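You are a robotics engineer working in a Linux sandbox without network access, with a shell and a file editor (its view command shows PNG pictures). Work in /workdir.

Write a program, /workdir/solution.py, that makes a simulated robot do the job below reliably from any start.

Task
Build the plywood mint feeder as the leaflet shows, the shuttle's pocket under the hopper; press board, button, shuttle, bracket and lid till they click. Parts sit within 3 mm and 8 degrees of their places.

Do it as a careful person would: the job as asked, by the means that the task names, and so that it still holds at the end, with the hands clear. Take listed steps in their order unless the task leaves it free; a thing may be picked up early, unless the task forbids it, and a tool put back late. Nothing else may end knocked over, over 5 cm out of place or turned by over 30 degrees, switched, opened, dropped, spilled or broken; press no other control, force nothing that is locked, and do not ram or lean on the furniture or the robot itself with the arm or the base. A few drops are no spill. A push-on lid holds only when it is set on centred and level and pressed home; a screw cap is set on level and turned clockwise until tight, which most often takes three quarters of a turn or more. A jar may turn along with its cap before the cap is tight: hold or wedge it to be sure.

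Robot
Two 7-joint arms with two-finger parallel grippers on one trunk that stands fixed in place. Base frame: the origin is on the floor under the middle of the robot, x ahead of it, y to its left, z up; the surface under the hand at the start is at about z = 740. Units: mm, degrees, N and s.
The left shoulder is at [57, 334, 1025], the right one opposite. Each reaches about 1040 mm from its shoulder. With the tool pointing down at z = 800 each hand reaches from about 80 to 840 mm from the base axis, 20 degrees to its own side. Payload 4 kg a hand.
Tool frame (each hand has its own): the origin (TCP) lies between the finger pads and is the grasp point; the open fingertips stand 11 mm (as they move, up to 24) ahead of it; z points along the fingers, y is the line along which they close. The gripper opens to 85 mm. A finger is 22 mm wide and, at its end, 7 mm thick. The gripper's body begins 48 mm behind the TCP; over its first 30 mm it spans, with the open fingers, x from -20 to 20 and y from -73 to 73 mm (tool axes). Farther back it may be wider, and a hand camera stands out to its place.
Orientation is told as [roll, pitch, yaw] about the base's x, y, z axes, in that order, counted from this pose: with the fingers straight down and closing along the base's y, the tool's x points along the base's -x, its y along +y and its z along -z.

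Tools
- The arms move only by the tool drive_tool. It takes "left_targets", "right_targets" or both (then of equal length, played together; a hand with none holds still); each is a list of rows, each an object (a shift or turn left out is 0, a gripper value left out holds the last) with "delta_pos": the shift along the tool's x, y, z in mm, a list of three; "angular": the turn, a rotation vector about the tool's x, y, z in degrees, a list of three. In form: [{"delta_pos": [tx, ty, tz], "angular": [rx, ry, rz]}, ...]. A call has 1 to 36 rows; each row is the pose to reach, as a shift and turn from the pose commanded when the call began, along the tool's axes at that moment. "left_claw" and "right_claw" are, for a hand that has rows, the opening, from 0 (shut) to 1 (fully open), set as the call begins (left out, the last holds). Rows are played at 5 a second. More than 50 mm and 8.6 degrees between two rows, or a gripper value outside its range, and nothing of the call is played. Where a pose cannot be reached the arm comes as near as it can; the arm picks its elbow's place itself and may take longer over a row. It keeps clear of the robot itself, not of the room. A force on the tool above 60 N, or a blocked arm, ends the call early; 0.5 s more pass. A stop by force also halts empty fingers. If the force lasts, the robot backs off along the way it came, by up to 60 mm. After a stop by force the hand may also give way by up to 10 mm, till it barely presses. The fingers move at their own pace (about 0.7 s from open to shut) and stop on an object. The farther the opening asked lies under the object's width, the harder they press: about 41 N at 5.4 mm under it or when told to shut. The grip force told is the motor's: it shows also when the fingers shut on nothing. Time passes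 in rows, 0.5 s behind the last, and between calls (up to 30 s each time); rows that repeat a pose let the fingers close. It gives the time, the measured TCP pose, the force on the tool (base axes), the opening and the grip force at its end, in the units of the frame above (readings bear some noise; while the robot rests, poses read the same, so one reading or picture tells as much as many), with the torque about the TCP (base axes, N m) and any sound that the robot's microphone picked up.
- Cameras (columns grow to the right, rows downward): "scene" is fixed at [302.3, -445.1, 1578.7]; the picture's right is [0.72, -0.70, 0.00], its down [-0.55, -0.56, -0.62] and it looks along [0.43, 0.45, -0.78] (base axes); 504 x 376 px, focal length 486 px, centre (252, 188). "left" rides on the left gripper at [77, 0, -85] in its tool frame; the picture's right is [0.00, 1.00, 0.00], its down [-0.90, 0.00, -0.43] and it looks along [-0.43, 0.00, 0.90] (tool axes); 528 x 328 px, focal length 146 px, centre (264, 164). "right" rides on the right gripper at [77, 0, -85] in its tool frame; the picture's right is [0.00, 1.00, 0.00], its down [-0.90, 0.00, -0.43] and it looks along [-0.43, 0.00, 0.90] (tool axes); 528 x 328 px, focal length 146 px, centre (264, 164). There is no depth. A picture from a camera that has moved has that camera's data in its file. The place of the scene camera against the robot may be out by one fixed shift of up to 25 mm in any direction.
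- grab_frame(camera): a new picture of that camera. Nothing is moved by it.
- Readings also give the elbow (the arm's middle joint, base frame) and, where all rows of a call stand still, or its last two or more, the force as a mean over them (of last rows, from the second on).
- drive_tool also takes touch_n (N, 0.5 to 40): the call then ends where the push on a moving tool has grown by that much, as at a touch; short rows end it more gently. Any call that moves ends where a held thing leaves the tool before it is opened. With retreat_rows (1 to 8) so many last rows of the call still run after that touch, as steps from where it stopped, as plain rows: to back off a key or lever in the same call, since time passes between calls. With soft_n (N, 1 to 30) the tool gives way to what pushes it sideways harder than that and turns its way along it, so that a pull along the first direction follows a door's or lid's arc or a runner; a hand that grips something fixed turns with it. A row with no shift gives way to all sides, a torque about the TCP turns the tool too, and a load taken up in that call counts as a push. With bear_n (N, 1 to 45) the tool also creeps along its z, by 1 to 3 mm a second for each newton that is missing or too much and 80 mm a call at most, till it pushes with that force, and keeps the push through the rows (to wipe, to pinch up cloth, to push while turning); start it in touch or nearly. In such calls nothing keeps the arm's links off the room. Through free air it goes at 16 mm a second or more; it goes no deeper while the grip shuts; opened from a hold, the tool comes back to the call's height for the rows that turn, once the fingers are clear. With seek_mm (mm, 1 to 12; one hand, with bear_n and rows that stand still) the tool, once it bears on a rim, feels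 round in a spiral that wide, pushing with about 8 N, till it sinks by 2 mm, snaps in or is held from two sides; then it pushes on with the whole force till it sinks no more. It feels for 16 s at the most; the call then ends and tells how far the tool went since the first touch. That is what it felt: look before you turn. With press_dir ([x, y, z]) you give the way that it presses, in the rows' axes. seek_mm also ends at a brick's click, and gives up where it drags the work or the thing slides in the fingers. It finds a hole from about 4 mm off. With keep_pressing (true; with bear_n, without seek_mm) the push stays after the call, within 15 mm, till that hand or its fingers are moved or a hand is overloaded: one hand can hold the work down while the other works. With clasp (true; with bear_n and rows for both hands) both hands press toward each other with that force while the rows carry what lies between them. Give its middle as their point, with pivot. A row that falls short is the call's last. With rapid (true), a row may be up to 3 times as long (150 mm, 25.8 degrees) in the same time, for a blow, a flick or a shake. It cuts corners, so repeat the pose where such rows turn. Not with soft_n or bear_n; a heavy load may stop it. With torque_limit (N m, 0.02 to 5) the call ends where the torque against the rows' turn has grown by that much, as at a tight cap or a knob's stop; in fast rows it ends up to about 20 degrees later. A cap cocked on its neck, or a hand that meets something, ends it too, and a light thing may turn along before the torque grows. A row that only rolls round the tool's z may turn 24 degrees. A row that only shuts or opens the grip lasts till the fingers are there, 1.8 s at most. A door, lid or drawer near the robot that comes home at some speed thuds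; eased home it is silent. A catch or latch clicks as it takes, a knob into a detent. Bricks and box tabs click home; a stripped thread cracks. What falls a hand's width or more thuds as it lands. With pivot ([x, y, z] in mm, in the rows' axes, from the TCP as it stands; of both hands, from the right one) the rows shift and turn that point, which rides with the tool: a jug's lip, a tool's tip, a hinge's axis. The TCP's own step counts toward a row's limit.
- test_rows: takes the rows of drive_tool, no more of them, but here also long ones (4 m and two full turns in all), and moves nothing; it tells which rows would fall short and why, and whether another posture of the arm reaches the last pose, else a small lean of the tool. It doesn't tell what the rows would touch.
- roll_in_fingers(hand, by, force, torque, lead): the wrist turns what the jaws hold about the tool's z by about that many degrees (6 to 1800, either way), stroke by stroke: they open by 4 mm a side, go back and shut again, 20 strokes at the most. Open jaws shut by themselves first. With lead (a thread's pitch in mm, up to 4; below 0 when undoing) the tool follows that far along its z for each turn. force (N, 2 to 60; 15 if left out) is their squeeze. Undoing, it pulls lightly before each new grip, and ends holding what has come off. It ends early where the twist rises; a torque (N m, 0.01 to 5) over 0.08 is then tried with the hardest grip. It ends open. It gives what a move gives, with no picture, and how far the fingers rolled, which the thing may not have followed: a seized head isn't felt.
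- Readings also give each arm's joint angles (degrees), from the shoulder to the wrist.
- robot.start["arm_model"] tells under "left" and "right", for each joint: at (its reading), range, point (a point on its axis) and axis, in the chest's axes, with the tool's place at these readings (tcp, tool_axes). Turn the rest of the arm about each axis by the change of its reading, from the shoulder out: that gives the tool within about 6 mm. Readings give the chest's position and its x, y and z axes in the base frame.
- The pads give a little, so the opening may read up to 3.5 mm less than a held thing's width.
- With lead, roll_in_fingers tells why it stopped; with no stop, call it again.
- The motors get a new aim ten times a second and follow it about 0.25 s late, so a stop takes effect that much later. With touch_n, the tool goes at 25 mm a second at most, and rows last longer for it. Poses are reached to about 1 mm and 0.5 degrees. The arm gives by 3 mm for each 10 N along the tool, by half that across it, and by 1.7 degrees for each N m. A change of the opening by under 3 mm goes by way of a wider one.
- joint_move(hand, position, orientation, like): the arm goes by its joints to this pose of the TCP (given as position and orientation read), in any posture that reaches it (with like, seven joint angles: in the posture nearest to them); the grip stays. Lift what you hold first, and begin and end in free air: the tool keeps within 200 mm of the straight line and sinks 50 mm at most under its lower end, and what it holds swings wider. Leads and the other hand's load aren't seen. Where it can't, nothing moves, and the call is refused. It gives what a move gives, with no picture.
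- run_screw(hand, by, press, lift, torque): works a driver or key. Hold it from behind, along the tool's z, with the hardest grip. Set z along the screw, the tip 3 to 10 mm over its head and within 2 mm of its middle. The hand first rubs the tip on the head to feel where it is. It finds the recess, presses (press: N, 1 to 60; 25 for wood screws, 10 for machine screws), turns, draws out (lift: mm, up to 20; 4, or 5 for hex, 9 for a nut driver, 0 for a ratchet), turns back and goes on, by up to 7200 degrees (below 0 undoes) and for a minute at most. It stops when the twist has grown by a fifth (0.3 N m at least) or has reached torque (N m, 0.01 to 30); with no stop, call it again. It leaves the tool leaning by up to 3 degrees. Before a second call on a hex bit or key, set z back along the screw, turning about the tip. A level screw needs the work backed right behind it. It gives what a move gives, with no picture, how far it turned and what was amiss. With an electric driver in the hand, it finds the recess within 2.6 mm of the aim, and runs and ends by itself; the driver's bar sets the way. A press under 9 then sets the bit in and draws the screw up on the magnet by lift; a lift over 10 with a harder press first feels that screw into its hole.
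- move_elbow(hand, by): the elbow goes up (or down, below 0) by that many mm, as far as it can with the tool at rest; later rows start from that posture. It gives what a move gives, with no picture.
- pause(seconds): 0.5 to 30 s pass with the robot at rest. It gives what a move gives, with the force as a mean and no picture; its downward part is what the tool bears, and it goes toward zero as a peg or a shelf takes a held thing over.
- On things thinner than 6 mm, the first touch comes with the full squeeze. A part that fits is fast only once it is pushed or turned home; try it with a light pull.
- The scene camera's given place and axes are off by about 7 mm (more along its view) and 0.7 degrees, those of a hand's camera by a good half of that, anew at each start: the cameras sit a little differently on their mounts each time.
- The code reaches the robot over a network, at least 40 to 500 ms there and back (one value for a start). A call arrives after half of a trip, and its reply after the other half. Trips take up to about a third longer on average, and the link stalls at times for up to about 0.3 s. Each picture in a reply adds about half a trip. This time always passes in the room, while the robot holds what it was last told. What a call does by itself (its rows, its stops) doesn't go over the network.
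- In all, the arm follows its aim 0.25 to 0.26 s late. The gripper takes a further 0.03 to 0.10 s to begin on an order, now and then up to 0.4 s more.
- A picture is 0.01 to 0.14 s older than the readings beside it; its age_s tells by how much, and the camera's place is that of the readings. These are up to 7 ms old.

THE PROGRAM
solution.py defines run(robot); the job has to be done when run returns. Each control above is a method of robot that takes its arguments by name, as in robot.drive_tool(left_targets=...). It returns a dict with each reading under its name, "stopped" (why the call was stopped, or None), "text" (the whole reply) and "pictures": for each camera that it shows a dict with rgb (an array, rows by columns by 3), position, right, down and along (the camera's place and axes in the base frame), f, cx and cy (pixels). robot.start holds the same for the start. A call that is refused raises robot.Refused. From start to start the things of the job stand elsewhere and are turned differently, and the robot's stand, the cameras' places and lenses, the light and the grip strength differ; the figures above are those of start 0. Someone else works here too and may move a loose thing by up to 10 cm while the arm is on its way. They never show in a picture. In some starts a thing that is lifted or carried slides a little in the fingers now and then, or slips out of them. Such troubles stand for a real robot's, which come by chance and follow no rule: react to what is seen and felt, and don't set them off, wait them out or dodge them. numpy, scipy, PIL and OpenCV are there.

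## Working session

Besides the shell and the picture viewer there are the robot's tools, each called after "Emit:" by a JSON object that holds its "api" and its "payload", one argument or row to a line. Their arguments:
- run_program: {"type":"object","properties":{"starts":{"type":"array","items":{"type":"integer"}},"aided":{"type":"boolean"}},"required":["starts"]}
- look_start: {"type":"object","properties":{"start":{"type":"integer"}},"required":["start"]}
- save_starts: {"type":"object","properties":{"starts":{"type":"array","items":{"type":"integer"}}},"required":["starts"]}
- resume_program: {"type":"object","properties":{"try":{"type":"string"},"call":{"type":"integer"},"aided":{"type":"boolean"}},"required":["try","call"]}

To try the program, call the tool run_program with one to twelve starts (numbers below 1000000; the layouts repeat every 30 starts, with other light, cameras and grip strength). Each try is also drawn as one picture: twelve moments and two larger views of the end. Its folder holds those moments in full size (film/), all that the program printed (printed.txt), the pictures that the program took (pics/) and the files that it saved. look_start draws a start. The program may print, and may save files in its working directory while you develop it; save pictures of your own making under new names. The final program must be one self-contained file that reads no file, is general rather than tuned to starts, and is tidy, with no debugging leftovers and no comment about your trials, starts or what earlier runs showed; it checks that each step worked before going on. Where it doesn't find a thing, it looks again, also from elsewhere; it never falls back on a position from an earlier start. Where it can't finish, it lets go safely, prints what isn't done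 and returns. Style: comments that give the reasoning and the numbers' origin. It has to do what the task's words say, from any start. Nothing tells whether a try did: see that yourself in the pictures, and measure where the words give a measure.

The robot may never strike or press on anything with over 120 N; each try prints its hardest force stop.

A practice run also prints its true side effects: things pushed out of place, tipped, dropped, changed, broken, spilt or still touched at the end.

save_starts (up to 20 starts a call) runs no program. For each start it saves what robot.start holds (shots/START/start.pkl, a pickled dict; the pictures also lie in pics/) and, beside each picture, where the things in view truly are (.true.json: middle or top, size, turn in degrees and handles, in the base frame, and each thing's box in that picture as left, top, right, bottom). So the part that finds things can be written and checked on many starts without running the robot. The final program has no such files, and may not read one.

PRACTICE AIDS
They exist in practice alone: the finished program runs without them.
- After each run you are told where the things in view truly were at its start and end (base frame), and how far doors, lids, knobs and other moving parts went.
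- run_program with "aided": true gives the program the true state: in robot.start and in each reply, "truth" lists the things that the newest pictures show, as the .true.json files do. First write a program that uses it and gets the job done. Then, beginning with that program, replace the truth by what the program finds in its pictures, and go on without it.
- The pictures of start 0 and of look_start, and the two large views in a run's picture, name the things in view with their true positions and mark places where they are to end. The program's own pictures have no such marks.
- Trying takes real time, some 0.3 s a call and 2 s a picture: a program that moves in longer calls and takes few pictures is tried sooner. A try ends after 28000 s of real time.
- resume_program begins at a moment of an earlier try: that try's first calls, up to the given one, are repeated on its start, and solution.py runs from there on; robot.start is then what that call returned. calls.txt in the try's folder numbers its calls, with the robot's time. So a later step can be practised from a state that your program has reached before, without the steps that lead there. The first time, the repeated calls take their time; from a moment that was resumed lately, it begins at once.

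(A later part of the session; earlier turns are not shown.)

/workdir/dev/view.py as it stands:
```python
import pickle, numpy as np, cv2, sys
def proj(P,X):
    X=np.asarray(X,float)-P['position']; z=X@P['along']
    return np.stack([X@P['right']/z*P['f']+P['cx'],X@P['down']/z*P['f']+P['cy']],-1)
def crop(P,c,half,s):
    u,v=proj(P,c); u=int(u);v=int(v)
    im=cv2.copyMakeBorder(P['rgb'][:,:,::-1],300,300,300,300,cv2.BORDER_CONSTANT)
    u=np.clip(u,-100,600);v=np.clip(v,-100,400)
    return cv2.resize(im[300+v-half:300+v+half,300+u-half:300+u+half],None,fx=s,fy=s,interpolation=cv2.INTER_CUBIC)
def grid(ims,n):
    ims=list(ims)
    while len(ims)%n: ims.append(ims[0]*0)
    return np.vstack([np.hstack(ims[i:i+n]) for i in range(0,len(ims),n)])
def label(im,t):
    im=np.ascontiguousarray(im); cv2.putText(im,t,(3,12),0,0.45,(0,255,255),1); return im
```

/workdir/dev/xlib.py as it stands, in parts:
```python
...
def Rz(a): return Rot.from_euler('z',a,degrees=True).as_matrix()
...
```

View /workdir/pics/a.png

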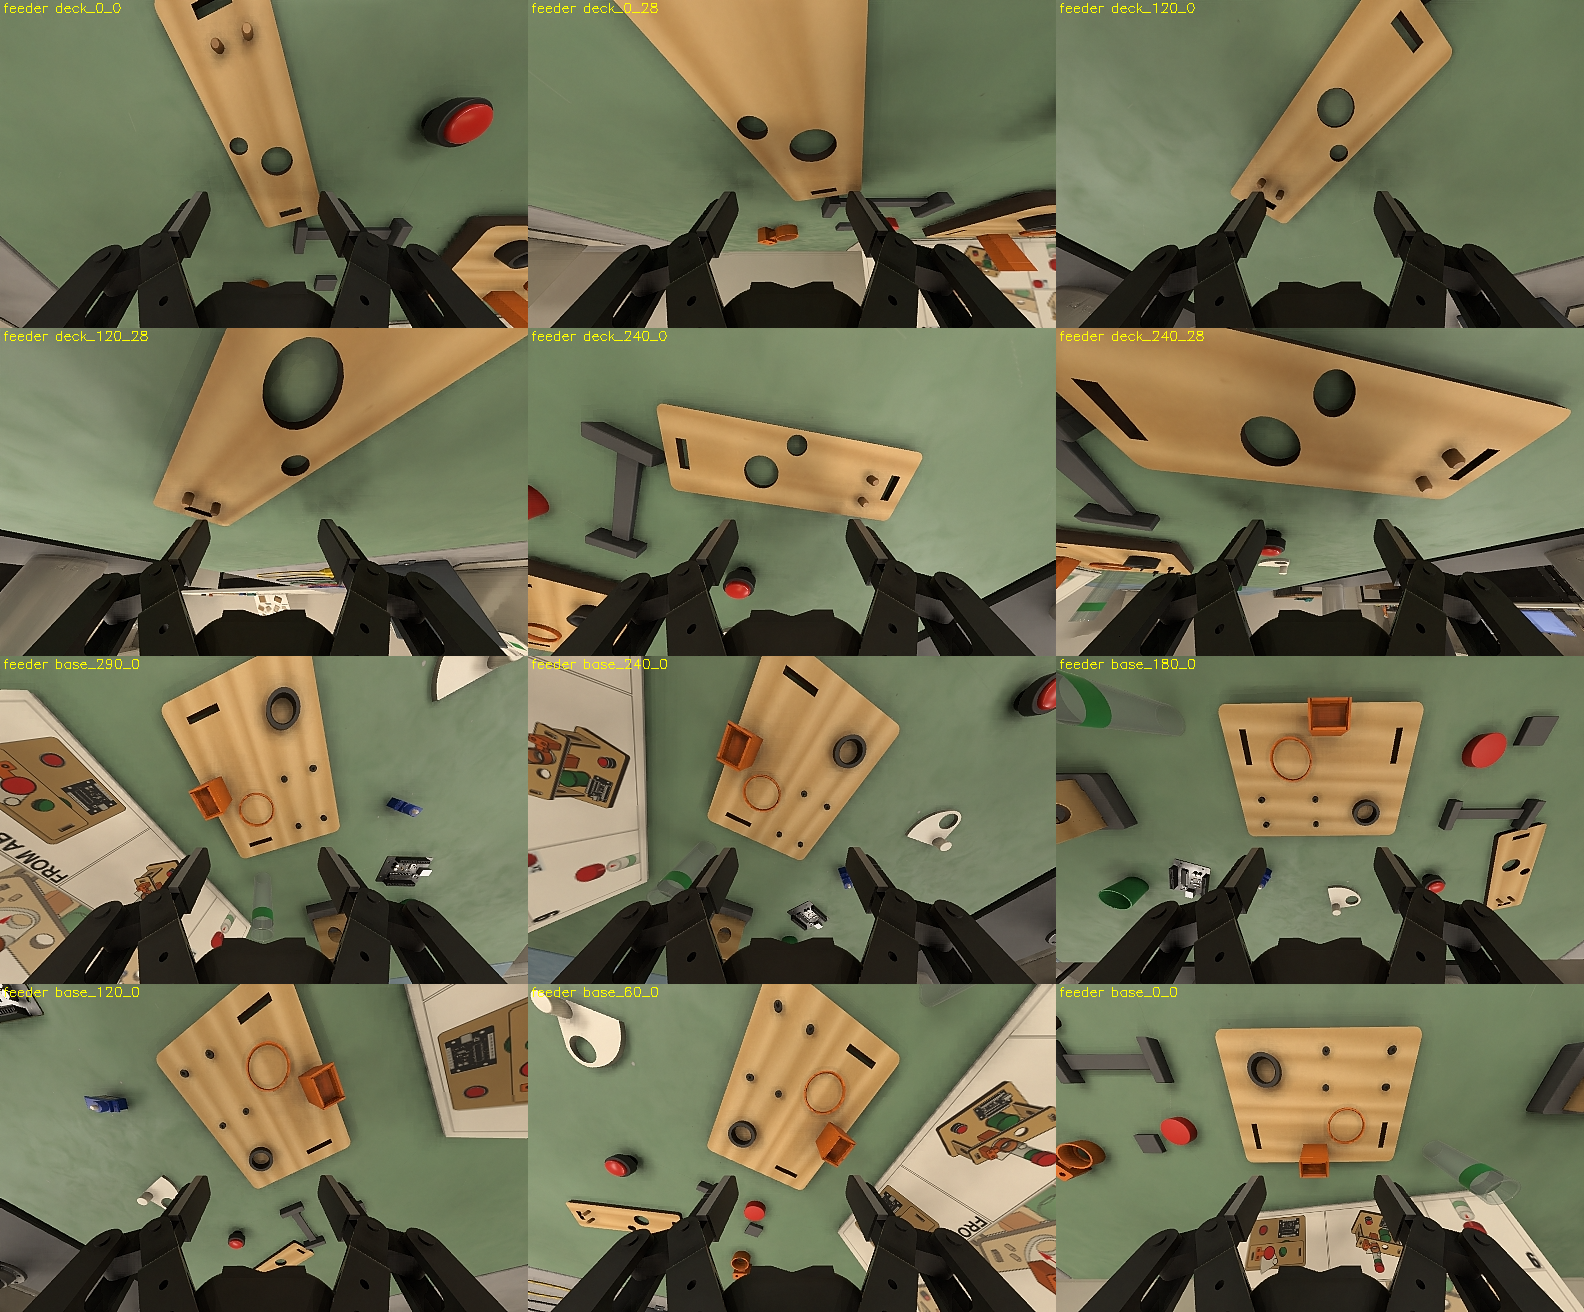

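View /workdir/pics/b.png

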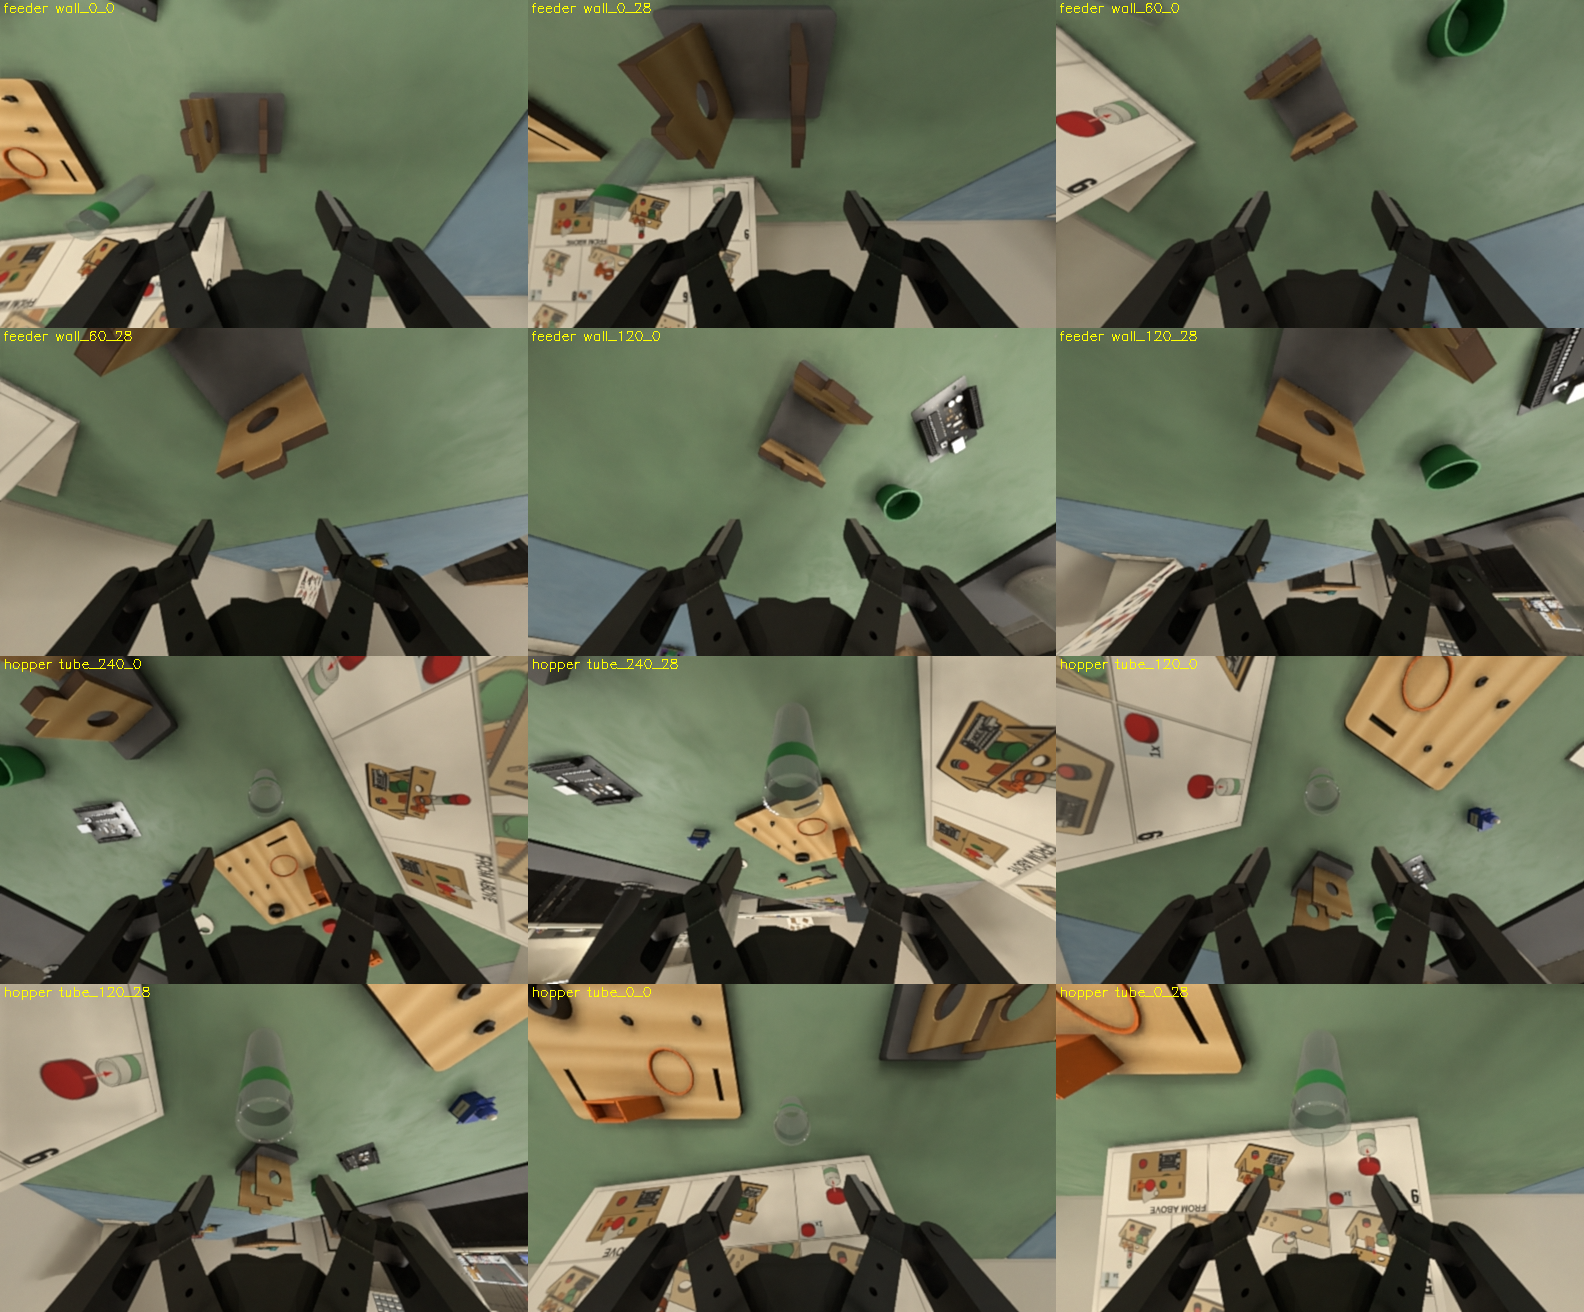

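View /workdir/pics/e.png

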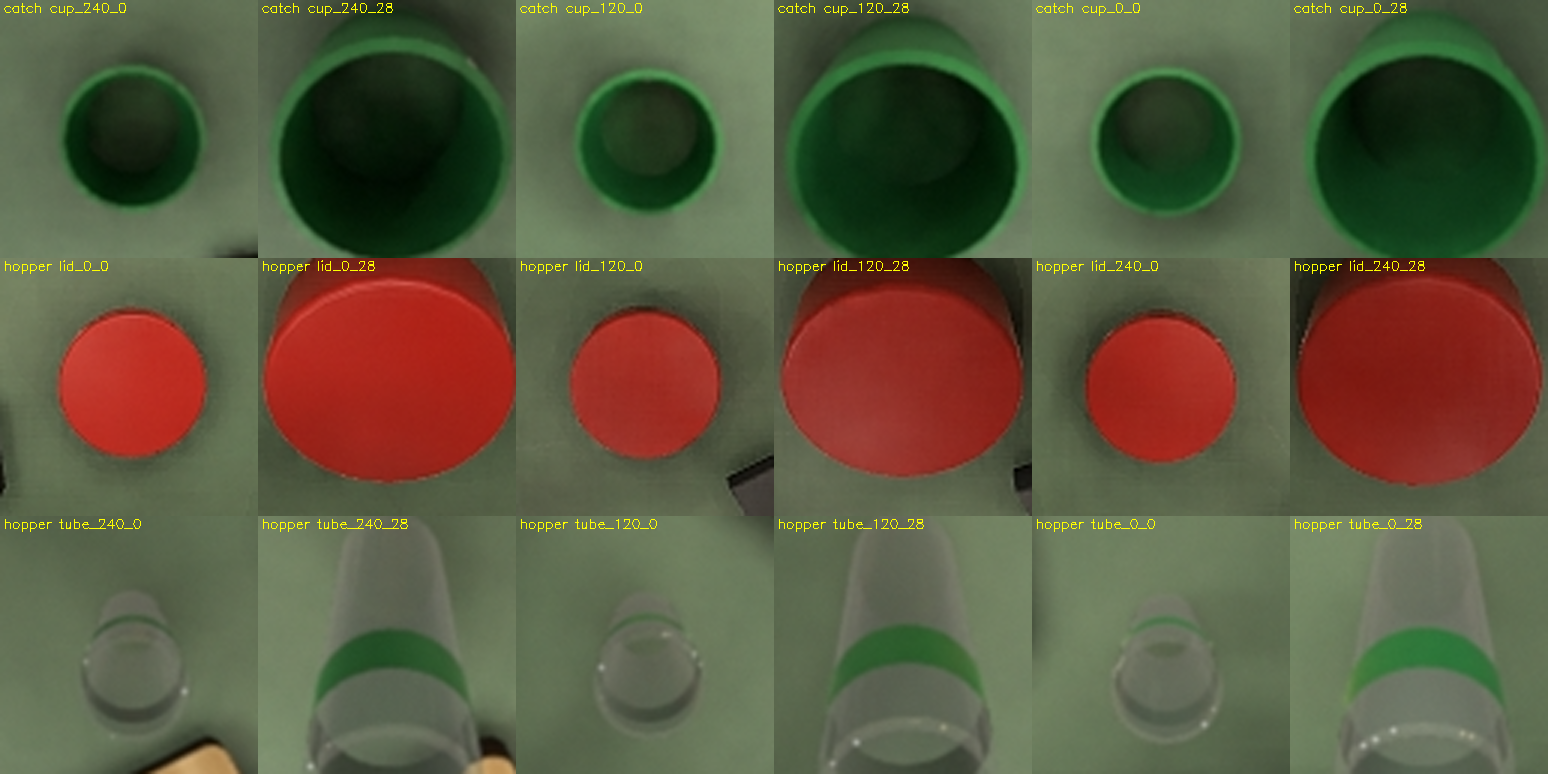

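```bash
cd /workdir; python3 - <<'E'
exec(open('/workdir/dev/view.py').read()); exec(open('dev/xlib.py').read())
L=pickle.load(open('runs/006_start2/log.pkl','rb'))
for l in L[::8]:
    p,R=l['pose'];P=l['pic']
    print(l['cam'],R.T@(P['position']-p),R.T@P['along']*100,R.T@P['right']*100,P['age_s'])
def ortho(tag,c,yaw,z,w,h,s):
    l=[l for l in L if l['tag']==tag][0];P=l['pic']
    U,V=np.meshgrid((np.arange(w*s)-w*s/2)/s,-(np.arange(h*s)-h*s/2)/s)
    X=np.stack([U,V,U*0],-1)@Rz(yaw).T+[c[0],c[1],z]
    uv=proj(P,X).astype('f4')-.5
    im=cv2.remap(P['rgb'][:,:,::-1],uv[...,0],uv[...,1],cv2.INTER_CUBIC).copy()
    for g in range(-100,101,10):
        for k in range(-100,101,10):
            cv2.circle(im,(int(w*s/2+g*s),int(h*s/2-k*s)),2 if g%50==0 and k%50==0 else 1,(255,255,0),-1)
    return label(im,tag)
cv2.imwrite('pics/a.png',np.vstack([np.hstack([ortho('feeder base_180_0',(625,17),-90,752,200,150,4),ortho('feeder base_0_0',(625,17),-90,752,200,150,4)]),
 np.hstack([ortho('feeder deck_240_0',(475,-288),-160,746,200,70,4),ortho('feeder deck_60_0',(475,-288),-160,746,200,70,4)]),
 np.hstack([ortho('mint shuttle_0_0',(417,-20),-16,744,80,80,5),ortho('hopper bracket_60_0',(692,-308),-62,758,80,80,5),ortho('feeder controller board_60_0',(463,233),-22,742,80,80,5),ortho('micro servo_60_0',(476,108),141,762,80,80,5)])]))
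E
```

```text
right [ 76.8   0.3 -85. ] [-43.04   0.07  90.26] [  0.   100.    -0.06] 0.038
right [ 76.98  -0.11 -84.8 ] [-43.11  -0.13  90.23] [ -0.04 100.     0.11] 0.027
right [ 77.15  -0.06 -84.9 ] [-43.14   0.11  90.22] [  0.1  100.    -0.08] 0.047
right [ 76.48   0.27 -84.83] [-43.11   0.06  90.23] [  0.06 100.    -0.04] 0.029
right [ 77.15  -0.18 -84.9 ] [-43.     0.06  90.28] [ -0.08 100.    -0.11] 0.025
right [ 77.11   0.04 -84.7 ] [-43.    -0.05  90.28] [ -0.03 100.     0.03] 0.046
right [ 76.61  -0.05 -84.9 ] [-43.15   0.04  90.21] [  0.05 100.01  -0.01] 0.029
left [ 76.46  -0.27 -84.53] [-43.11   0.04  90.23] [  0.09 100.     0.01] 0.046
left [ 76.82  -0.28 -84.74] [-43.08  -0.11  90.26] [  0.01 100.     0.13] 0.038
left [ 76.82   0.16 -84.73] [-42.92  -0.06  90.33] [  0.02 100.     0.07] 0.024
left [ 76.36  -0.45 -84.77] [-43.08   0.09  90.24] [ 0.03 99.99 -0.1 ] 0.023
left [ 76.72   0.6  -84.47] [-43.03   0.08  90.28] [ -0.06 100.    -0.12] 0.028
```

View /workdir/pics/a.png

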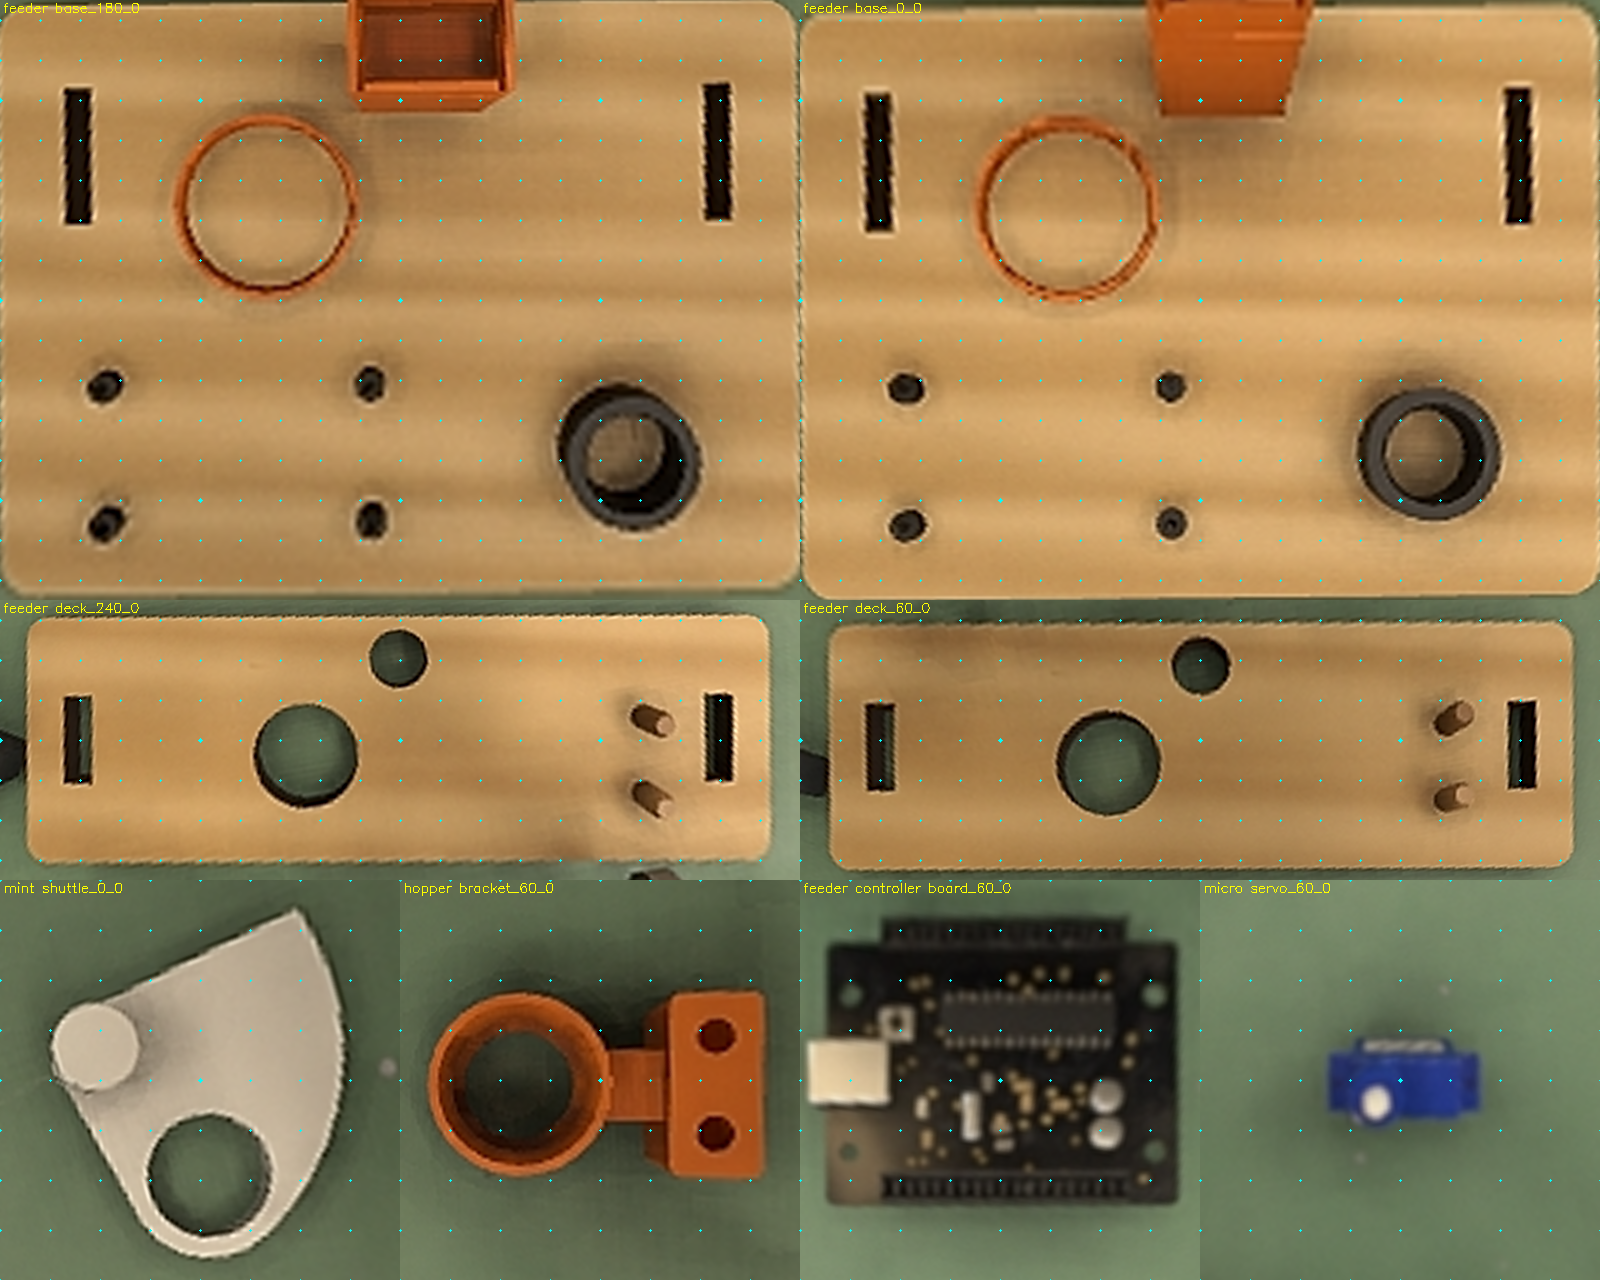

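```bash
mkdir -p /workdir/src && cd /workdir && cat > src/a_geom.py <<'E'
import itertools
import math

import cv2
import numpy as np
from scipy import ndimage
from scipy.spatial.transform import Rotation

# ---------------------------------------------------------------------------
# Poses: 4 x 4 matrices, in mm and degrees
# ---------------------------------------------------------------------------

UP = np.array([0.0, 0.0, 1.0])
TOOL_DOWN = np.diag([-1.0, 1.0, -1.0, 1.0])  # the tool at orientation [0, 0, 0]


def shift(x=0.0, y=0.0, z=0.0):
    pose = np.eye(4)
    pose[:3, 3] = x, y, z
    return pose


def turn(x=0.0, y=0.0, z=0.0):
    """The rotation with this rotation vector."""
    pose = np.eye(4)
    pose[:3, :3] = cv2.Rodrigues(np.radians([x, y, z]))[0]
    return pose


def twist(six):
    return shift(*six[:3]) @ turn(*six[3:6])


def inv(pose):
    out = np.eye(4)
    out[:3, :3] = pose[:3, :3].T
    out[:3, 3] = -pose[:3, :3].T @ pose[:3, 3]
    return out


def apply(pose, points):
    return np.asarray(points, float) @ pose[:3, :3].T + pose[:3, 3]


def rotvec(pose):
    return Rotation.from_matrix(pose[:3, :3]).as_rotvec(degrees=True)


def gap(a, b):
    """Distance and angle between two poses."""
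    return np.linalg.norm(a[:3, 3] - b[:3, 3]), np.linalg.norm(rotvec(inv(a) @ b))


def heading(pose):
    return math.degrees(math.atan2(pose[1, 0], pose[0, 0]))


def lean(pose):
    """Angle between the pose's z and the vertical."""
    return math.degrees(math.acos(np.clip(pose[2, 2], -1, 1)))


def wrap(angle):
    return (angle + 180.0) % 360.0 - 180.0


def unit(v):
    return v / np.maximum(np.linalg.norm(v, axis=-1, keepdims=True), 1e-9)


def between(a, b, share):
    """The pose that share of the way from a to b."""
    out = a @ turn(*(rotvec(inv(a) @ b) * share))
    out[:3, 3] = a[:3, 3] + share * (b[:3, 3] - a[:3, 3])
    return out


# ---------------------------------------------------------------------------
# Shapes: convex solids with convex holes, which rays can be cast at
# ---------------------------------------------------------------------------

MATERIALS = ("mat", "wood", "burnt", "orange", "red", "white", "blue", "green", "black",
             "steel", "grey", "glass", "hand")
MAT, WOOD, BURNT, ORANGE, RED, WHITE, BLUE, GREEN, BLACK, STEEL, GREY, GLASS, HAND = range(13)


def circle(radius, x=0.0, y=0.0, corners=24):
    """A polygon with the circle's mean radius."""
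    angles = 2 * np.pi * np.arange(corners) / corners
    radius = radius * (1 + (np.pi / corners) ** 2 / 3)
    return np.c_[x + radius * np.cos(angles), y + radius * np.sin(angles)]


def rectangle(length, width, x=0.0, y=0.0, radius=0.0):
    points = []
    for k, (sx, sy) in enumerate(((1, 1), (-1, 1), (-1, -1), (1, -1))):
        for angle in np.radians(90 * k + np.linspace(0, 90, 5)) if radius else [0.0]:
            points.append((x + sx * (length / 2 - radius) + radius * np.cos(angle),
                           y + sy * (width / 2 - radius) + radius * np.sin(angle)))
    return np.array(points)


class Solid:
    """A convex outline (anticlockwise) drawn from z0 to z1, where it may have become another."""

    def __init__(self, outline, z0, z1, material=MAT, upper=None, side=None, holes=(), pose=None):
        pose = np.eye(4) if pose is None else pose
        count = len(outline)
        low = apply(pose, np.c_[outline, np.full(count, z0)])
        high = apply(pose, np.c_[outline if upper is None else upper, np.full(count, z1)])
        low_next, high_next = np.roll(low, -1, 0), np.roll(high, -1, 0)
        sides = unit(np.cross(low_next - low + high_next - high, high - low))
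        top = np.tile(pose[:3, 2], (count, 1))
        self.normals = np.r_[sides, -top[:1], top[:1]]
        self.offsets = (self.normals * np.r_[low, low[:1], high[:1]]).sum(1)
        self.side = material if side is None else side
        self.materials = np.r_[np.full(count, self.side), material, material]
        self.corners = np.r_[low, high]
        self.centre = self.corners.mean(0)
        self.radius = np.linalg.norm(self.corners - self.centre, axis=1).max()
        self.holes = holes
        # An edge is its two ends and the normals of the two faces that meet in it.
        self.edges = np.concatenate([np.stack([low, low_next, sides, -top], 1),
                                     np.stack([high, high_next, sides, top], 1),
                                     np.stack([low, high, sides, np.roll(sides, 1, 0)], 1)])
        for hole in holes:
            edges = hole.edges.copy()
            edges[:, 2] *= -1
            edges[2 * len(edges) // 3:, 3] *= -1
            self.edges = np.r_[self.edges, edges]

    def span(self, origin, rays):
        """Where the rays enter and leave the convex body, and through which faces."""
        rate = rays @ self.normals.T
        rate[np.abs(rate) < 1e-9] = 1e-9
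        reach = (self.offsets - self.normals @ origin) / rate
        entry, leave = np.where(rate < 0, reach, -1e9), np.where(rate > 0, reach, 1e9)
        face_in, face_out, rows = entry.argmax(1), leave.argmin(1), np.arange(len(rays))
        return entry[rows, face_in], leave[rows, face_out], face_in, face_out

    def cast(self, origin, rays):
        near, far, face, _ = self.span(origin, rays)
        normal, material = self.normals[face], self.materials[face]
        for hole in self.holes:
            hole_near, hole_far, _, face = hole.span(origin, rays)
            through = (hole_near <= near + 1e-3) & (hole_far > near)
            near = np.where(through, hole_far + 1e-3, near)
            normal[through], material[through] = -hole.normals[face[through]], self.side
        return np.where((near < far) & (near > 0), near, np.inf), normal, material

    def depth_of(self, points):
        """How far the points lie outside (below 0: inside); holes count as filled."""
        return (points @ self.normals.T - self.offsets).max(1)


class Shape:
    def __init__(self, *solids):
        self.solids = solids
        self.edges = np.concatenate([s.edges for s in solids])
        self.corners = np.concatenate([s.corners for s in solids])
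        self.low, self.high = self.corners.min(0), self.corners.max(0)
        self.centre = (self.low + self.high) / 2
        self.radius = np.linalg.norm(self.corners - self.centre, axis=1).max()


def cast(scene, origin, rays):
    """First hits of unit rays in a list of (shape, pose): distance, normal, material, list index."""
    distance, normal = np.full(len(rays), np.inf), np.tile(UP, (len(rays), 1))
    material, owner = np.full(len(rays), MAT), np.full(len(rays), -1)

    def aimed_at(body, start, directions):
        towards = body.centre - start
        return towards @ towards - np.maximum(directions @ towards, 0) ** 2 <= body.radius ** 2

    for index, (shape, pose) in enumerate(scene):
        start, local = apply(inv(pose), origin), rays @ pose[:3, :3]
        if not aimed_at(shape, start, local).any():
            continue
        for solid in shape.solids:
            rows = np.flatnonzero(aimed_at(solid, start, local))
            if len(rows):
                far, faces, stuff = solid.cast(start, local[rows])
                first = far < distance[rows]
                rows = rows[first]
                distance[rows], normal[rows] = far[first], faces[first] @ pose[:3, :3].T
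                material[rows], owner[rows] = stuff[first], index
    return distance, normal, material, owner
E
cat > dev/cad.py <<'E'
# parametric models, for measuring only
def hole(o,z0,z1,**k): return Solid(o,z0,z1,**k)
DIMS=dict(
base=dict(L=190,W=140,T=12,r=8,sx=76,sy=34.5,sw=6.6,sl=32,sd=8,cx=-31.5,cy=22.5,cro=22,cri=20,ch=2,px0=-70,px1=-7,py0=-20,py1=-53,pr=3.5,ph=4,pinr=1.6,pinh=9,bx=54,by=-36,bro=16,bri=11,bh=11,tx=5.5,ty=54,tl=30,tw=19,th=59,tli=24,twi=13,td=17),
deck=dict(L=176,W=58,T=6,r=5,sx=76,sw=6.6,sl=21,hx=-22,hy=-4,hr=12.5,ox=0,oy=19.5,orr=7,px=59,py0=5,py1=-14,pr=2.7,ph=12,pt=14,prt=1.8),
shuttle=dict(T=4,H=18,hr=7,R=48,px=22,py=-24,pr=11.5,po=15,a1=25,hr2=7),
bracket=dict(ro=17,ri=14.5,rz0=6,rz1=21,lr=11,lz=8,bx=37,bl=16,bw=33,bh=19,nw=13,nz0=8,nz1=16,hx=37,hy=9.3,hr=3,br=1.5),
board=dict(L=72,W=54,T=1.6,hx=31.5,hy=16.5,hr=2.2,Hy=24,Hw=5,Hl=50,Hx=0,Hh=10,ux0=-38,ux1=-23,uy=0,uw=12,uh=10),
servo=dict(L=23,W=12,H=23,eL=32,ez0=16,ez1=18.5,sx=-5.5,br=5.8,bh=28,sr=2.5,sh=34),
button=dict(sr=10,sh=11,cr=15.5,ch=19,rr=12,rh=23),
cup=dict(r0=19,r1=21,z1=25,ro=22.3,H=30,ri=20.5,ri0=18),
lid=dict(r=17,H=12),
tube=dict(r=13.7,H=85,b0=60,b1=70,ri=12.5),
wall=dict(W=58,T=6,z0=8,z1=70,H=78,tw=20,tw1=17,hr=11,hz=39,bw=31),
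)
UPRIGHT=turn(120/3**.5,120/3**.5,120/3**.5)  # x->y, y->z, z->x
def build(name,d):
    g=type('D',(),d)
    if name=='base':
        T=g.T
        S=[Solid(rectangle(g.L,g.W,radius=g.r),0,T,WOOD,side=BURNT,holes=[hole(rectangle(g.sw,g.sl,s*g.sx,g.sy),T-g.sd,T) for s in(-1,1)]),
           Solid(circle(g.cro,g.cx,g.cy),T,T+g.ch,ORANGE,holes=[hole(circle(g.cri,g.cx,g.cy),T,T+g.ch)]),
           Solid(circle(g.bro,g.bx,g.by),T,T+g.bh,BLACK,holes=[hole(circle(g.bri,g.bx,g.by),T,T+g.bh)]),
           Solid(rectangle(g.tl,g.tw,g.tx,g.ty),T,g.th,ORANGE,holes=[hole(rectangle(g.tli,g.twi,g.tx,g.ty),g.th-g.td,g.th)])]
        for x in(g.px0,g.px1):
            for y in(g.py0,g.py1):
                S+=[Solid(circle(g.pr,x,y,12),T,T+g.ph,BLACK),Solid(circle(g.pinr,x,y,8),T+g.ph,T+g.pinh,BLACK)]
    if name=='deck':
        T=g.T
        S=[Solid(rectangle(g.L,g.W,radius=g.r),0,T,WOOD,side=BURNT,holes=[hole(rectangle(g.sw,g.sl,s*g.sx,0),0,T) for s in(-1,1)]+[hole(circle(g.hr,g.hx,g.hy),0,T),hole(circle(g.orr,g.ox,g.oy),0,T)])]
        for y in(g.py0,g.py1): S+=[Solid(circle(g.pr,g.px,y,12),T,g.ph,WOOD,side=BURNT),Solid(circle(g.pr,g.px,y,12),g.ph,g.pt,WOOD,upper=circle(g.prt,g.px,y,12))]
    if name=='shuttle':
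        ap=np.degrees(np.arctan2(g.py,g.px)); D=np.hypot(g.px,g.py)
        t0=ap-np.degrees(np.arccos((g.hr2-g.po)/D)); t1=g.a1+np.degrees(np.arccos(g.hr2/g.R))
        arc=lambda r,x,y,a,b,n:[(x+r*np.cos(np.radians(t)),y+r*np.sin(np.radians(t))) for t in np.linspace(a,b,n)]
        o=np.array(arc(g.po,g.px,g.py,t0,ap-8,9)+arc(g.R,0,0,ap,g.a1,14)+arc(g.hr2,0,0,t1,t0+360,8))
        S=[Solid(o,0,g.T,WHITE,holes=[hole(circle(g.pr,g.px,g.py),0,g.T)]),Solid(circle(g.hr),g.T,g.H,WHITE)]
    if name=='bracket':
        S=[Solid(circle(g.ro),g.rz0,g.rz1,ORANGE,holes=[hole(circle(g.ri),g.lz,g.rz1),hole(circle(g.lr),g.rz0,g.lz+.01)]),
           Solid(rectangle(g.bl,g.bw,g.bx,0,g.br),0,g.bh,ORANGE,holes=[hole(circle(g.hr,g.hx,s*g.hy,12),0,g.bh) for s in(-1,1)]),
           Solid(rectangle(15,g.nw,22.6,0),g.nz0,g.nz1,ORANGE)]
    if name=='board':
        S=[Solid(rectangle(g.L,g.W),0,g.T,BLACK,holes=[hole(circle(g.hr,a*g.hx,b*g.hy,12),0,g.T) for a in(-1,1) for b in(-1,1)]),
           Solid(rectangle(g.ux1-g.ux0,g.uw,(g.ux0+g.ux1)/2,g.uy),g.T,g.uh,STEEL)]+[Solid(rectangle(g.Hl,g.Hw,g.Hx,s*g.Hy),g.T,g.Hh,BLACK) for s in(-1,1)]
    if name=='servo':
        S=[Solid(rectangle(g.L,g.W),0,g.H,BLUE),Solid(rectangle(g.eL,g.W),g.ez0,g.ez1,BLUE),Solid(circle(g.br,g.sx,0,16),g.H,g.bh,BLUE),Solid(circle(g.sr,g.sx,0,12),g.bh,g.sh,WHITE)]
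    if name=='button':
        S=[Solid(circle(g.sr),0,g.sh,BLACK),Solid(circle(g.cr),g.sh,g.ch,BLACK),Solid(circle(g.rr),g.ch,g.rh,RED)]
    if name=='cup':
        S=[Solid(circle(g.r0),0,g.z1,GREEN,upper=circle(g.r1),holes=[hole(circle(g.ri0),2,g.z1,upper=circle(g.ri))]),Solid(circle(g.ro),g.z1,g.H,GREEN,holes=[hole(circle(g.ri),g.z1,g.H)])]
    if name=='lid': S=[Solid(circle(g.r),0,g.H,RED)]
    if name=='tube': S=[Solid(circle(g.r),0,g.b0,GLASS),Solid(circle(g.r),g.b0,g.b1,GREEN),Solid(circle(g.r),g.b1,g.H,GLASS)]
    if name=='wall':
        k=dict(side=BURNT,pose=UPRIGHT); t=g.T/2
        S=[Solid(rectangle(g.W,g.z1-g.z0,0,(g.z0+g.z1)/2),-t,t,WOOD,holes=[hole(circle(g.hr,0,g.hz),-t,t,pose=UPRIGHT)],**k),
           Solid(np.array([(g.tw/2,g.z1),(g.tw/2,g.H-2),(g.tw1/2,g.H),(-g.tw1/2,g.H),(-g.tw/2,g.H-2),(-g.tw/2,g.z1)]),-t,t,WOOD,**k)]
    return Shape(*S)
E
cat > dev/fit0.py <<'E'
exec(open('/workdir/src/a_geom.py').read()); exec(open('/workdir/dev/cad.py').read())
import pickle,json,time,os
np.set_printoptions(precision=3,suppress=True,linewidth=200)
class V:
    def __init__(s,l):
        P=l['pic']; s.tag=l['tag']; s.hand=l['cam']; s.l=l
        s.rgb=P['rgb'].astype('f4'); s.f=P['f']; s.c=np.array([P['cx'],P['cy']])-.5
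        M=np.c_[P['right'],P['down'],P['along']]; U,_,W=np.linalg.svd(M)
        s.nom=np.eye(4); s.nom[:3,:3]=U@W; s.nom[:3,3]=P['position']
    def cam(s,cal): return s.nom@twist(cal[:6])
    def project(s,cal,X):
        c=apply(inv(s.cam(cal)),X); xy=c[:,:2]/np.maximum(c[:,2:],1)
        r2=np.minimum((xy**2).sum(1,keepdims=True),6)
        return xy*(1+cal[7]/100*r2+cal[10]/1000*r2**2)*s.f*(1+cal[6]/100)+s.c+cal[8:10]
    def rays(s,cal,uv):
        d=(uv-s.c-cal[8:10])/(s.f*(1+cal[6]/100)); xy=d.copy()
        for _ in range(12):
            r2=(xy**2).sum(1,keepdims=True); xy=d/(1+cal[7]/100*r2+cal[10]/1000*r2**2)
        return unit(np.c_[xy,np.ones(len(xy))])@s.cam(cal)[:3,:3].T
FM=np.zeros((328,528),np.uint8)
cv2.fillPoly(FM,[np.array([(30,328),(100,238),(155,228),(198,185),(220,185),(218,220),(200,262),(205,280),(220,262),(310,262),(325,280),(330,262),(310,220),(310,185),(332,185),(375,228),(430,238),(500,328)])],1)
def samples(v,cal,shape,T,spacing=2.0,others=()):
    E=shape.edges; C=v.cam(cal); o=apply(inv(T),C[:3,3])
    w=o-(E[:,0]+E[:,1])/2
    f1=(w*E[:,2]).sum(1)>0; f2=(w*E[:,3]).sum(1)>0
    sharp=(E[:,2]*E[:,3]).sum(1)<0.68
    dz=apply(inv(C)@T,E[:,:2].reshape(-1,3))[:,2].reshape(-1,2).min(1)
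    idx=np.flatnonzero(((f1!=f2)|(sharp&f1&f2))&(dz>5))
    a=v.project(cal,apply(T,E[idx,0])); b=v.project(cal,apply(T,E[idx,1]))
    ln=np.minimum(np.linalg.norm(b-a,axis=1),500)+1e-6; cum=np.cumsum(ln)
    if len(cum)==0: return None
    s=np.arange(spacing/2,cum[-1],spacing); k=np.searchsorted(cum,s); fr=1-(cum[k]-s)/ln[k]; seg=idx[k]
    P=E[seg,0]+fr[:,None]*(E[seg,1]-E[seg,0]); X=apply(T,P)
    uv=v.project(cal,X); t=unit(v.project(cal,apply(T,P+.05*unit(E[seg,1]-E[seg,0])))-uv); n=np.c_[-t[:,1],t[:,0]]
    ok=(uv[:,0]>6)&(uv[:,0]<521)&(uv[:,1]>6)&(uv[:,1]<321)
    ok[ok]=FM[uv[ok,1].astype(int),uv[ok,0].astype(int)]==0
    seg,fr,X,uv,n=seg[ok],fr[ok],X[ok],uv[ok],n[ok]
    offs=np.array([-2,-.2,.2,2])
    d,nr,m,own=cast([(shape,T)]+list(others),C[:3,3],v.rays(cal,(uv[None]+offs[:,None,None]*n[None]).reshape(-1,2)))
    d=np.minimum(d.reshape(4,-1),1e4);nr=nr.reshape(4,-1,3);m=m.reshape(4,-1)
    D=np.linalg.norm(X-C[:3,3],axis=1)
    vis=np.abs(np.minimum(d[1],d[2])-D)<2.5
    same=lambda i,j:(m[i]==m[j])&((nr[i]*nr[j]).sum(1)>.68)
    ok=vis&~same(1,2)&same(0,1)&same(2,3)
    return dict(seg=seg[ok],fr=fr[ok],uv=uv[ok],n=n[ok],m=m[1:3,ok].T,nr=nr[1:3,ok].transpose(1,0,2))
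COL=np.array([(105,125,90),(205,160,100),(45,30,20),(190,85,25),(185,35,30),(215,200,175),(30,45,150),(35,100,45),(35,33,30),(170,160,145),(70,65,65),(115,120,108),(25,25,22)],float)
def match(v,S,rng):
    s=np.arange(-rng-2,rng+2.01,.5); uv,n=S['uv'],S['n']; t=np.c_[n[:,1],-n[:,0]]
    prof=0
    for a in(-.7,0,.7):
        g=(uv[:,None]+s[None,:,None]*n[:,None]+a*t[:,None]).astype('f4')
        prof=prof+cv2.remap(v.rgb,g[...,0],g[...,1],cv2.INTER_LINEAR)/3
    sh=(.7+.3*np.clip(S['nr'][...,2],0,1))[...,None]*COL[S['m']]
    e=unit(sh[:,1]-sh[:,0])
    G=prof[:,4:]-prof[:,:-4]; sg=s[2:-2]
    mag=np.linalg.norm(G,axis=2); al=(G*e[:,None]).sum(2)
    sc=np.where(al>.3*mag,mag,0)*np.exp(-.5*(sg/(rng*.8))**2)
    pk=np.zeros_like(sc,bool); pk[:,1:-1]=(mag[:,1:-1]>=mag[:,:-2])&(mag[:,1:-1]>mag[:,2:])
    sc=np.where(pk,sc,0); k=np.clip(sc.argmax(1),1,len(sg)-2); r=np.arange(len(k))
    a,b,c=mag[r,k-1],mag[r,k],mag[r,k+1]
    off=sg[k]+.25*np.clip((a-c)/np.minimum(a-2*b+c,-1e-6),-1,1)
    S['q']=uv+off[:,None]*n; S['w']=np.clip((sc[r,k]-6)/40,0,1)
    return S
def draw(v,cal,items,s=3,box=None):
    im=cv2.resize(v.rgb[:,:,::-1].astype('u1'),None,fx=s,fy=s,interpolation=cv2.INTER_CUBIC).copy(); allp=[]
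    for shape,T in items:
        S=samples(v,cal,shape,T,1.5)
        if S is None: continue
        for p in S['uv']: cv2.circle(im,tuple(((p+.5)*s).astype(int)),0,(255,255,0),-1); allp.append(p)
    if box:
        c=(np.mean(allp,0)*s).astype(int) if allp else (400,400); im=cv2.copyMakeBorder(im,box,box,box,box,0); im=im[c[1]:c[1]+2*box,c[0]:c[0]+2*box]
    im=np.ascontiguousarray(im); cv2.putText(im,v.tag,(3,12),0,0.45,(0,255,255),1)
    return im
def grid(ims,n):
    ims=list(ims)
    while len(ims)%n: ims.append(ims[0]*0)
    return np.vstack([np.hstack(ims[i:i+n]) for i in range(0,len(ims),n)])
def bundle(objs,cals,free,ranges,calsig=None,dimsig=3,verbose=True):
    """objs: list of dict(name,T,views,sig6); cals: dict key->11 vector; free: dict name->list of dims"""
    keys=list(cals); dk=[(n,k) for n in free for k in free[n]]
    d0={n:dict(DIMS[n]) for n in free}; T0=[o['T'].copy() for o in objs]; c0={k:cals[k].copy() for k in keys}
    calsig=np.array([5,5,5,1,1,1,5,3,2,2,1e-4] if calsig is None else calsig,float)
    x=np.zeros(11*len(keys)+6*len(objs)+len(dk)); sig=np.r_[np.tile(calsig,len(keys)),np.concatenate([o['sig'] for o in objs]),np.full(len(dk),dimsig)]
    o0=11*len(keys); o1=o0+6*len(objs)
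    def dims(n,x):
        d=dict(d0.get(n,DIMS[n]))
        for i,(m,k) in enumerate(dk):
            if m==n: d[k]+=x[o1+i]
        return d
    def pose(i,x):
        p=x[o0+6*i:o0+6*i+6]; return shift(*p[:3])@T0[i]@turn(*p[3:])
    cal=lambda k,x:c0[k]+x[11*keys.index(k):11*keys.index(k)+11]
    for rng in ranges:
        H=np.diag(1/sig**2); g=x/sig**2; stats=[]
        for i,o in enumerate(objs):
            n=o['name']; sh=build(n,dims(n,x))
            di=[o1+j for j,(m,k) in enumerate(dk) if m==n]; Es={}
            for j in di:
                y=x.copy(); y[j]+=1e-3; Es[j]=build(n,dims(n,y)).edges
            rs=[]
            for v in o['views']:
                S=samples(v,cal(v.key,x),sh,pose(i,x))
                if S is None or len(S['uv'])<5: continue
                S=match(v,S,rng)
                def res(y,E):
                    P=E[S['seg'],0]+S['fr'][:,None]*(E[S['seg'],1]-E[S['seg'],0])
                    return ((v.project(cal(v.key,y),apply(pose(i,y),P))-S['q'])*S['n']).sum(1)
                r=res(x,sh.edges); k0=11*keys.index(v.key); ids=list(range(k0,k0+11))+list(range(o0+6*i,o0+6*i+6))+di
                J=np.zeros((len(r),len(ids)))
                for a,j in enumerate(ids):
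                    y=x.copy(); y[j]+=1e-3; J[:,a]=(res(y,Es.get(j,sh.edges))-r)/1e-3
                w=S['w']/(1+(r/max(.35,rng/4))**2)/.5**2
                H[np.ix_(ids,ids)]+=J.T@(J*w[:,None]); g[ids]+=J.T@(w*r); rs.append(r[S['w']>.3])
            stats.append(np.median(np.abs(np.concatenate(rs))))
        x=x-np.linalg.solve(H,g)
    sd=np.sqrt(np.diag(np.linalg.inv(H)))
    for i,o in enumerate(objs):
        o['T']=pose(i,x)
        if verbose: print(o['name'],o['T'][:3,3],round(heading(o['T']),2),round(lean(o['T']),2),'med res',round(stats[i],3))
    for k in keys:
        cals[k]=cal(k,x)
        if verbose: print(k,cals[k],'+-',sd[11*keys.index(k):11*keys.index(k)+11])
    for n in free:
        DIMS[n]=dims(n,x)
        if verbose: print(n,{k:(round(float(DIMS[n][k]),2),round(float(sd[o1+i]),2)) for i,(m,k) in enumerate(dk) if m==n})
def load(run):
    out=[]
    for l in pickle.load(open(f'/workdir/runs/{run}/log.pkl','rb')):
        if l['cam']=='scene': continue
        v=V(l); v.key=run+v.hand; out.append(v)
    return out
E
cat > dev/m1.py <<'E'
exec(open('/workdir/dev/fit0.py').read())
VS=load('006_start2'); R='006_start2'
sel=lambda p:[v for v in VS if v.tag.startswith(p)]
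cals={R+'right':np.zeros(11)}; cals[R+'right'][6]=4
flat=[5,5,3,.01,.01,3]
objs=[dict(name='base',T=shift(625,17,740)@turn(z=-90),views=sel('feeder base'),sig=flat),dict(name='deck',T=shift(475,-288,740)@turn(z=-160),views=sel('feeder deck'),sig=flat)]
t=time.time()
bundle(objs,cals,{},[8,6,4,4,3])
bundle(objs,cals,{'base':[k for k in DIMS['base'] if k not in('L','W','sd','td')],'deck':[k for k in DIMS['deck'] if k not in('L','T')]},[4,3,3,2,2,2],calsig=[5,5,5,1,1,1,5,3,2,2,3])
print(time.time()-t)
cv2.imwrite('/workdir/pics/a.png',grid([draw(v,cals[v.key],[(build(o['name'],DIMS[o['name']]),o['T'])],3,380) for o,k in((objs[0],2),(objs[0],4),(objs[1],8),(objs[1],9)) for v in [o['views'][k]]],2))
pickle.dump((DIMS,cals,[o['T'] for o in objs]),open('/workdir/dev/m1.pkl','wb'))
E
python3 dev/m1.py
```

```text
base [625.039  17.399 743.118] -89.73 0.04 med res 0.388
deck [ 475.047 -287.656  740.494] -159.94 0.02 med res 0.227
006_start2right [ 0.097  0.442  5.742  0.229 -0.02   0.177  0.01   0.196 -0.022  0.006 -0.   ] +- [0.015 0.041 0.03  0.02  0.015 0.014 0.038 0.018 0.041 0.062 0.   ]
base [625.206  17.348 742.734] -89.64 0.04 med res 0.106
deck [ 475.    -287.717  740.675] -159.94 0.06 med res 0.129
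006_start2right [ 0.096  0.481  6.177  0.242 -0.033  0.167 -0.268 -0.217 -0.063 -0.133  0.561] +- [0.015 0.042 0.037 0.026 0.015 0.014 0.044 0.06  0.041 0.075 0.166]
base {'T': (13.15, 1.73), 'r': (7.94, 0.17), 'sx': (75.88, 0.03), 'sy': (34.05, 0.08), 'sw': (6.04, 0.05), 'sl': (32.22, 0.16), 'cx': (-31.15, 0.38), 'cy': (21.98, 0.29), 'cro': (20.46, 0.4), 'cri': (18.79, 0.4), 'ch': (0.21, 0.71), 'px0': (-69.01, 0.15), 'px1': (-7.0, 0.09), 'py0': (-19.97, 0.09), 'py1': (-52.02, 0.12), 'pr': (3.46, 0.05), 'ph': (3.51, 0.45), 'pinr': (1.07, 0.14), 'pinh': (9.25, 0.66), 'bx': (51.84, 0.05), 'by': (-35.85, 0.05), 'bro': (14.8, 0.04), 'bri': (10.7, 0.04), 'bh': (10.6, 0.16), 'tx': (5.54, 0.05), 'ty': (52.89, 0.06), 'tl': (28.83, 0.09), 'tw': (18.08, 0.07), 'th': (57.46, 1.74), 'tli': (25.89, 0.15), 'twi': (15.11, 0.11)}
deck {'W': (57.96, 0.02), 'r': (5.09, 0.09), 'sx': (75.94, 0.02), 'sw': (6.61, 0.03), 'sl': (20.61, 0.05), 'hx': (-22.04, 0.02), 'hy': (-4.02, 0.01), 'hr': (12.37, 0.01), 'ox': (-0.01, 0.02), 'oy': (18.99, 0.02), 'orr': (6.89, 0.01), 'px': (58.03, 0.03), 'py0': (5.01, 0.03), 'py1': (-12.95, 0.02), 'pr': (2.85, 0.01), 'ph': (14.77, 0.03), 'pt': (13.78, 1.99), 'prt': (2.0, 2.25)}
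5.587741136550903
```

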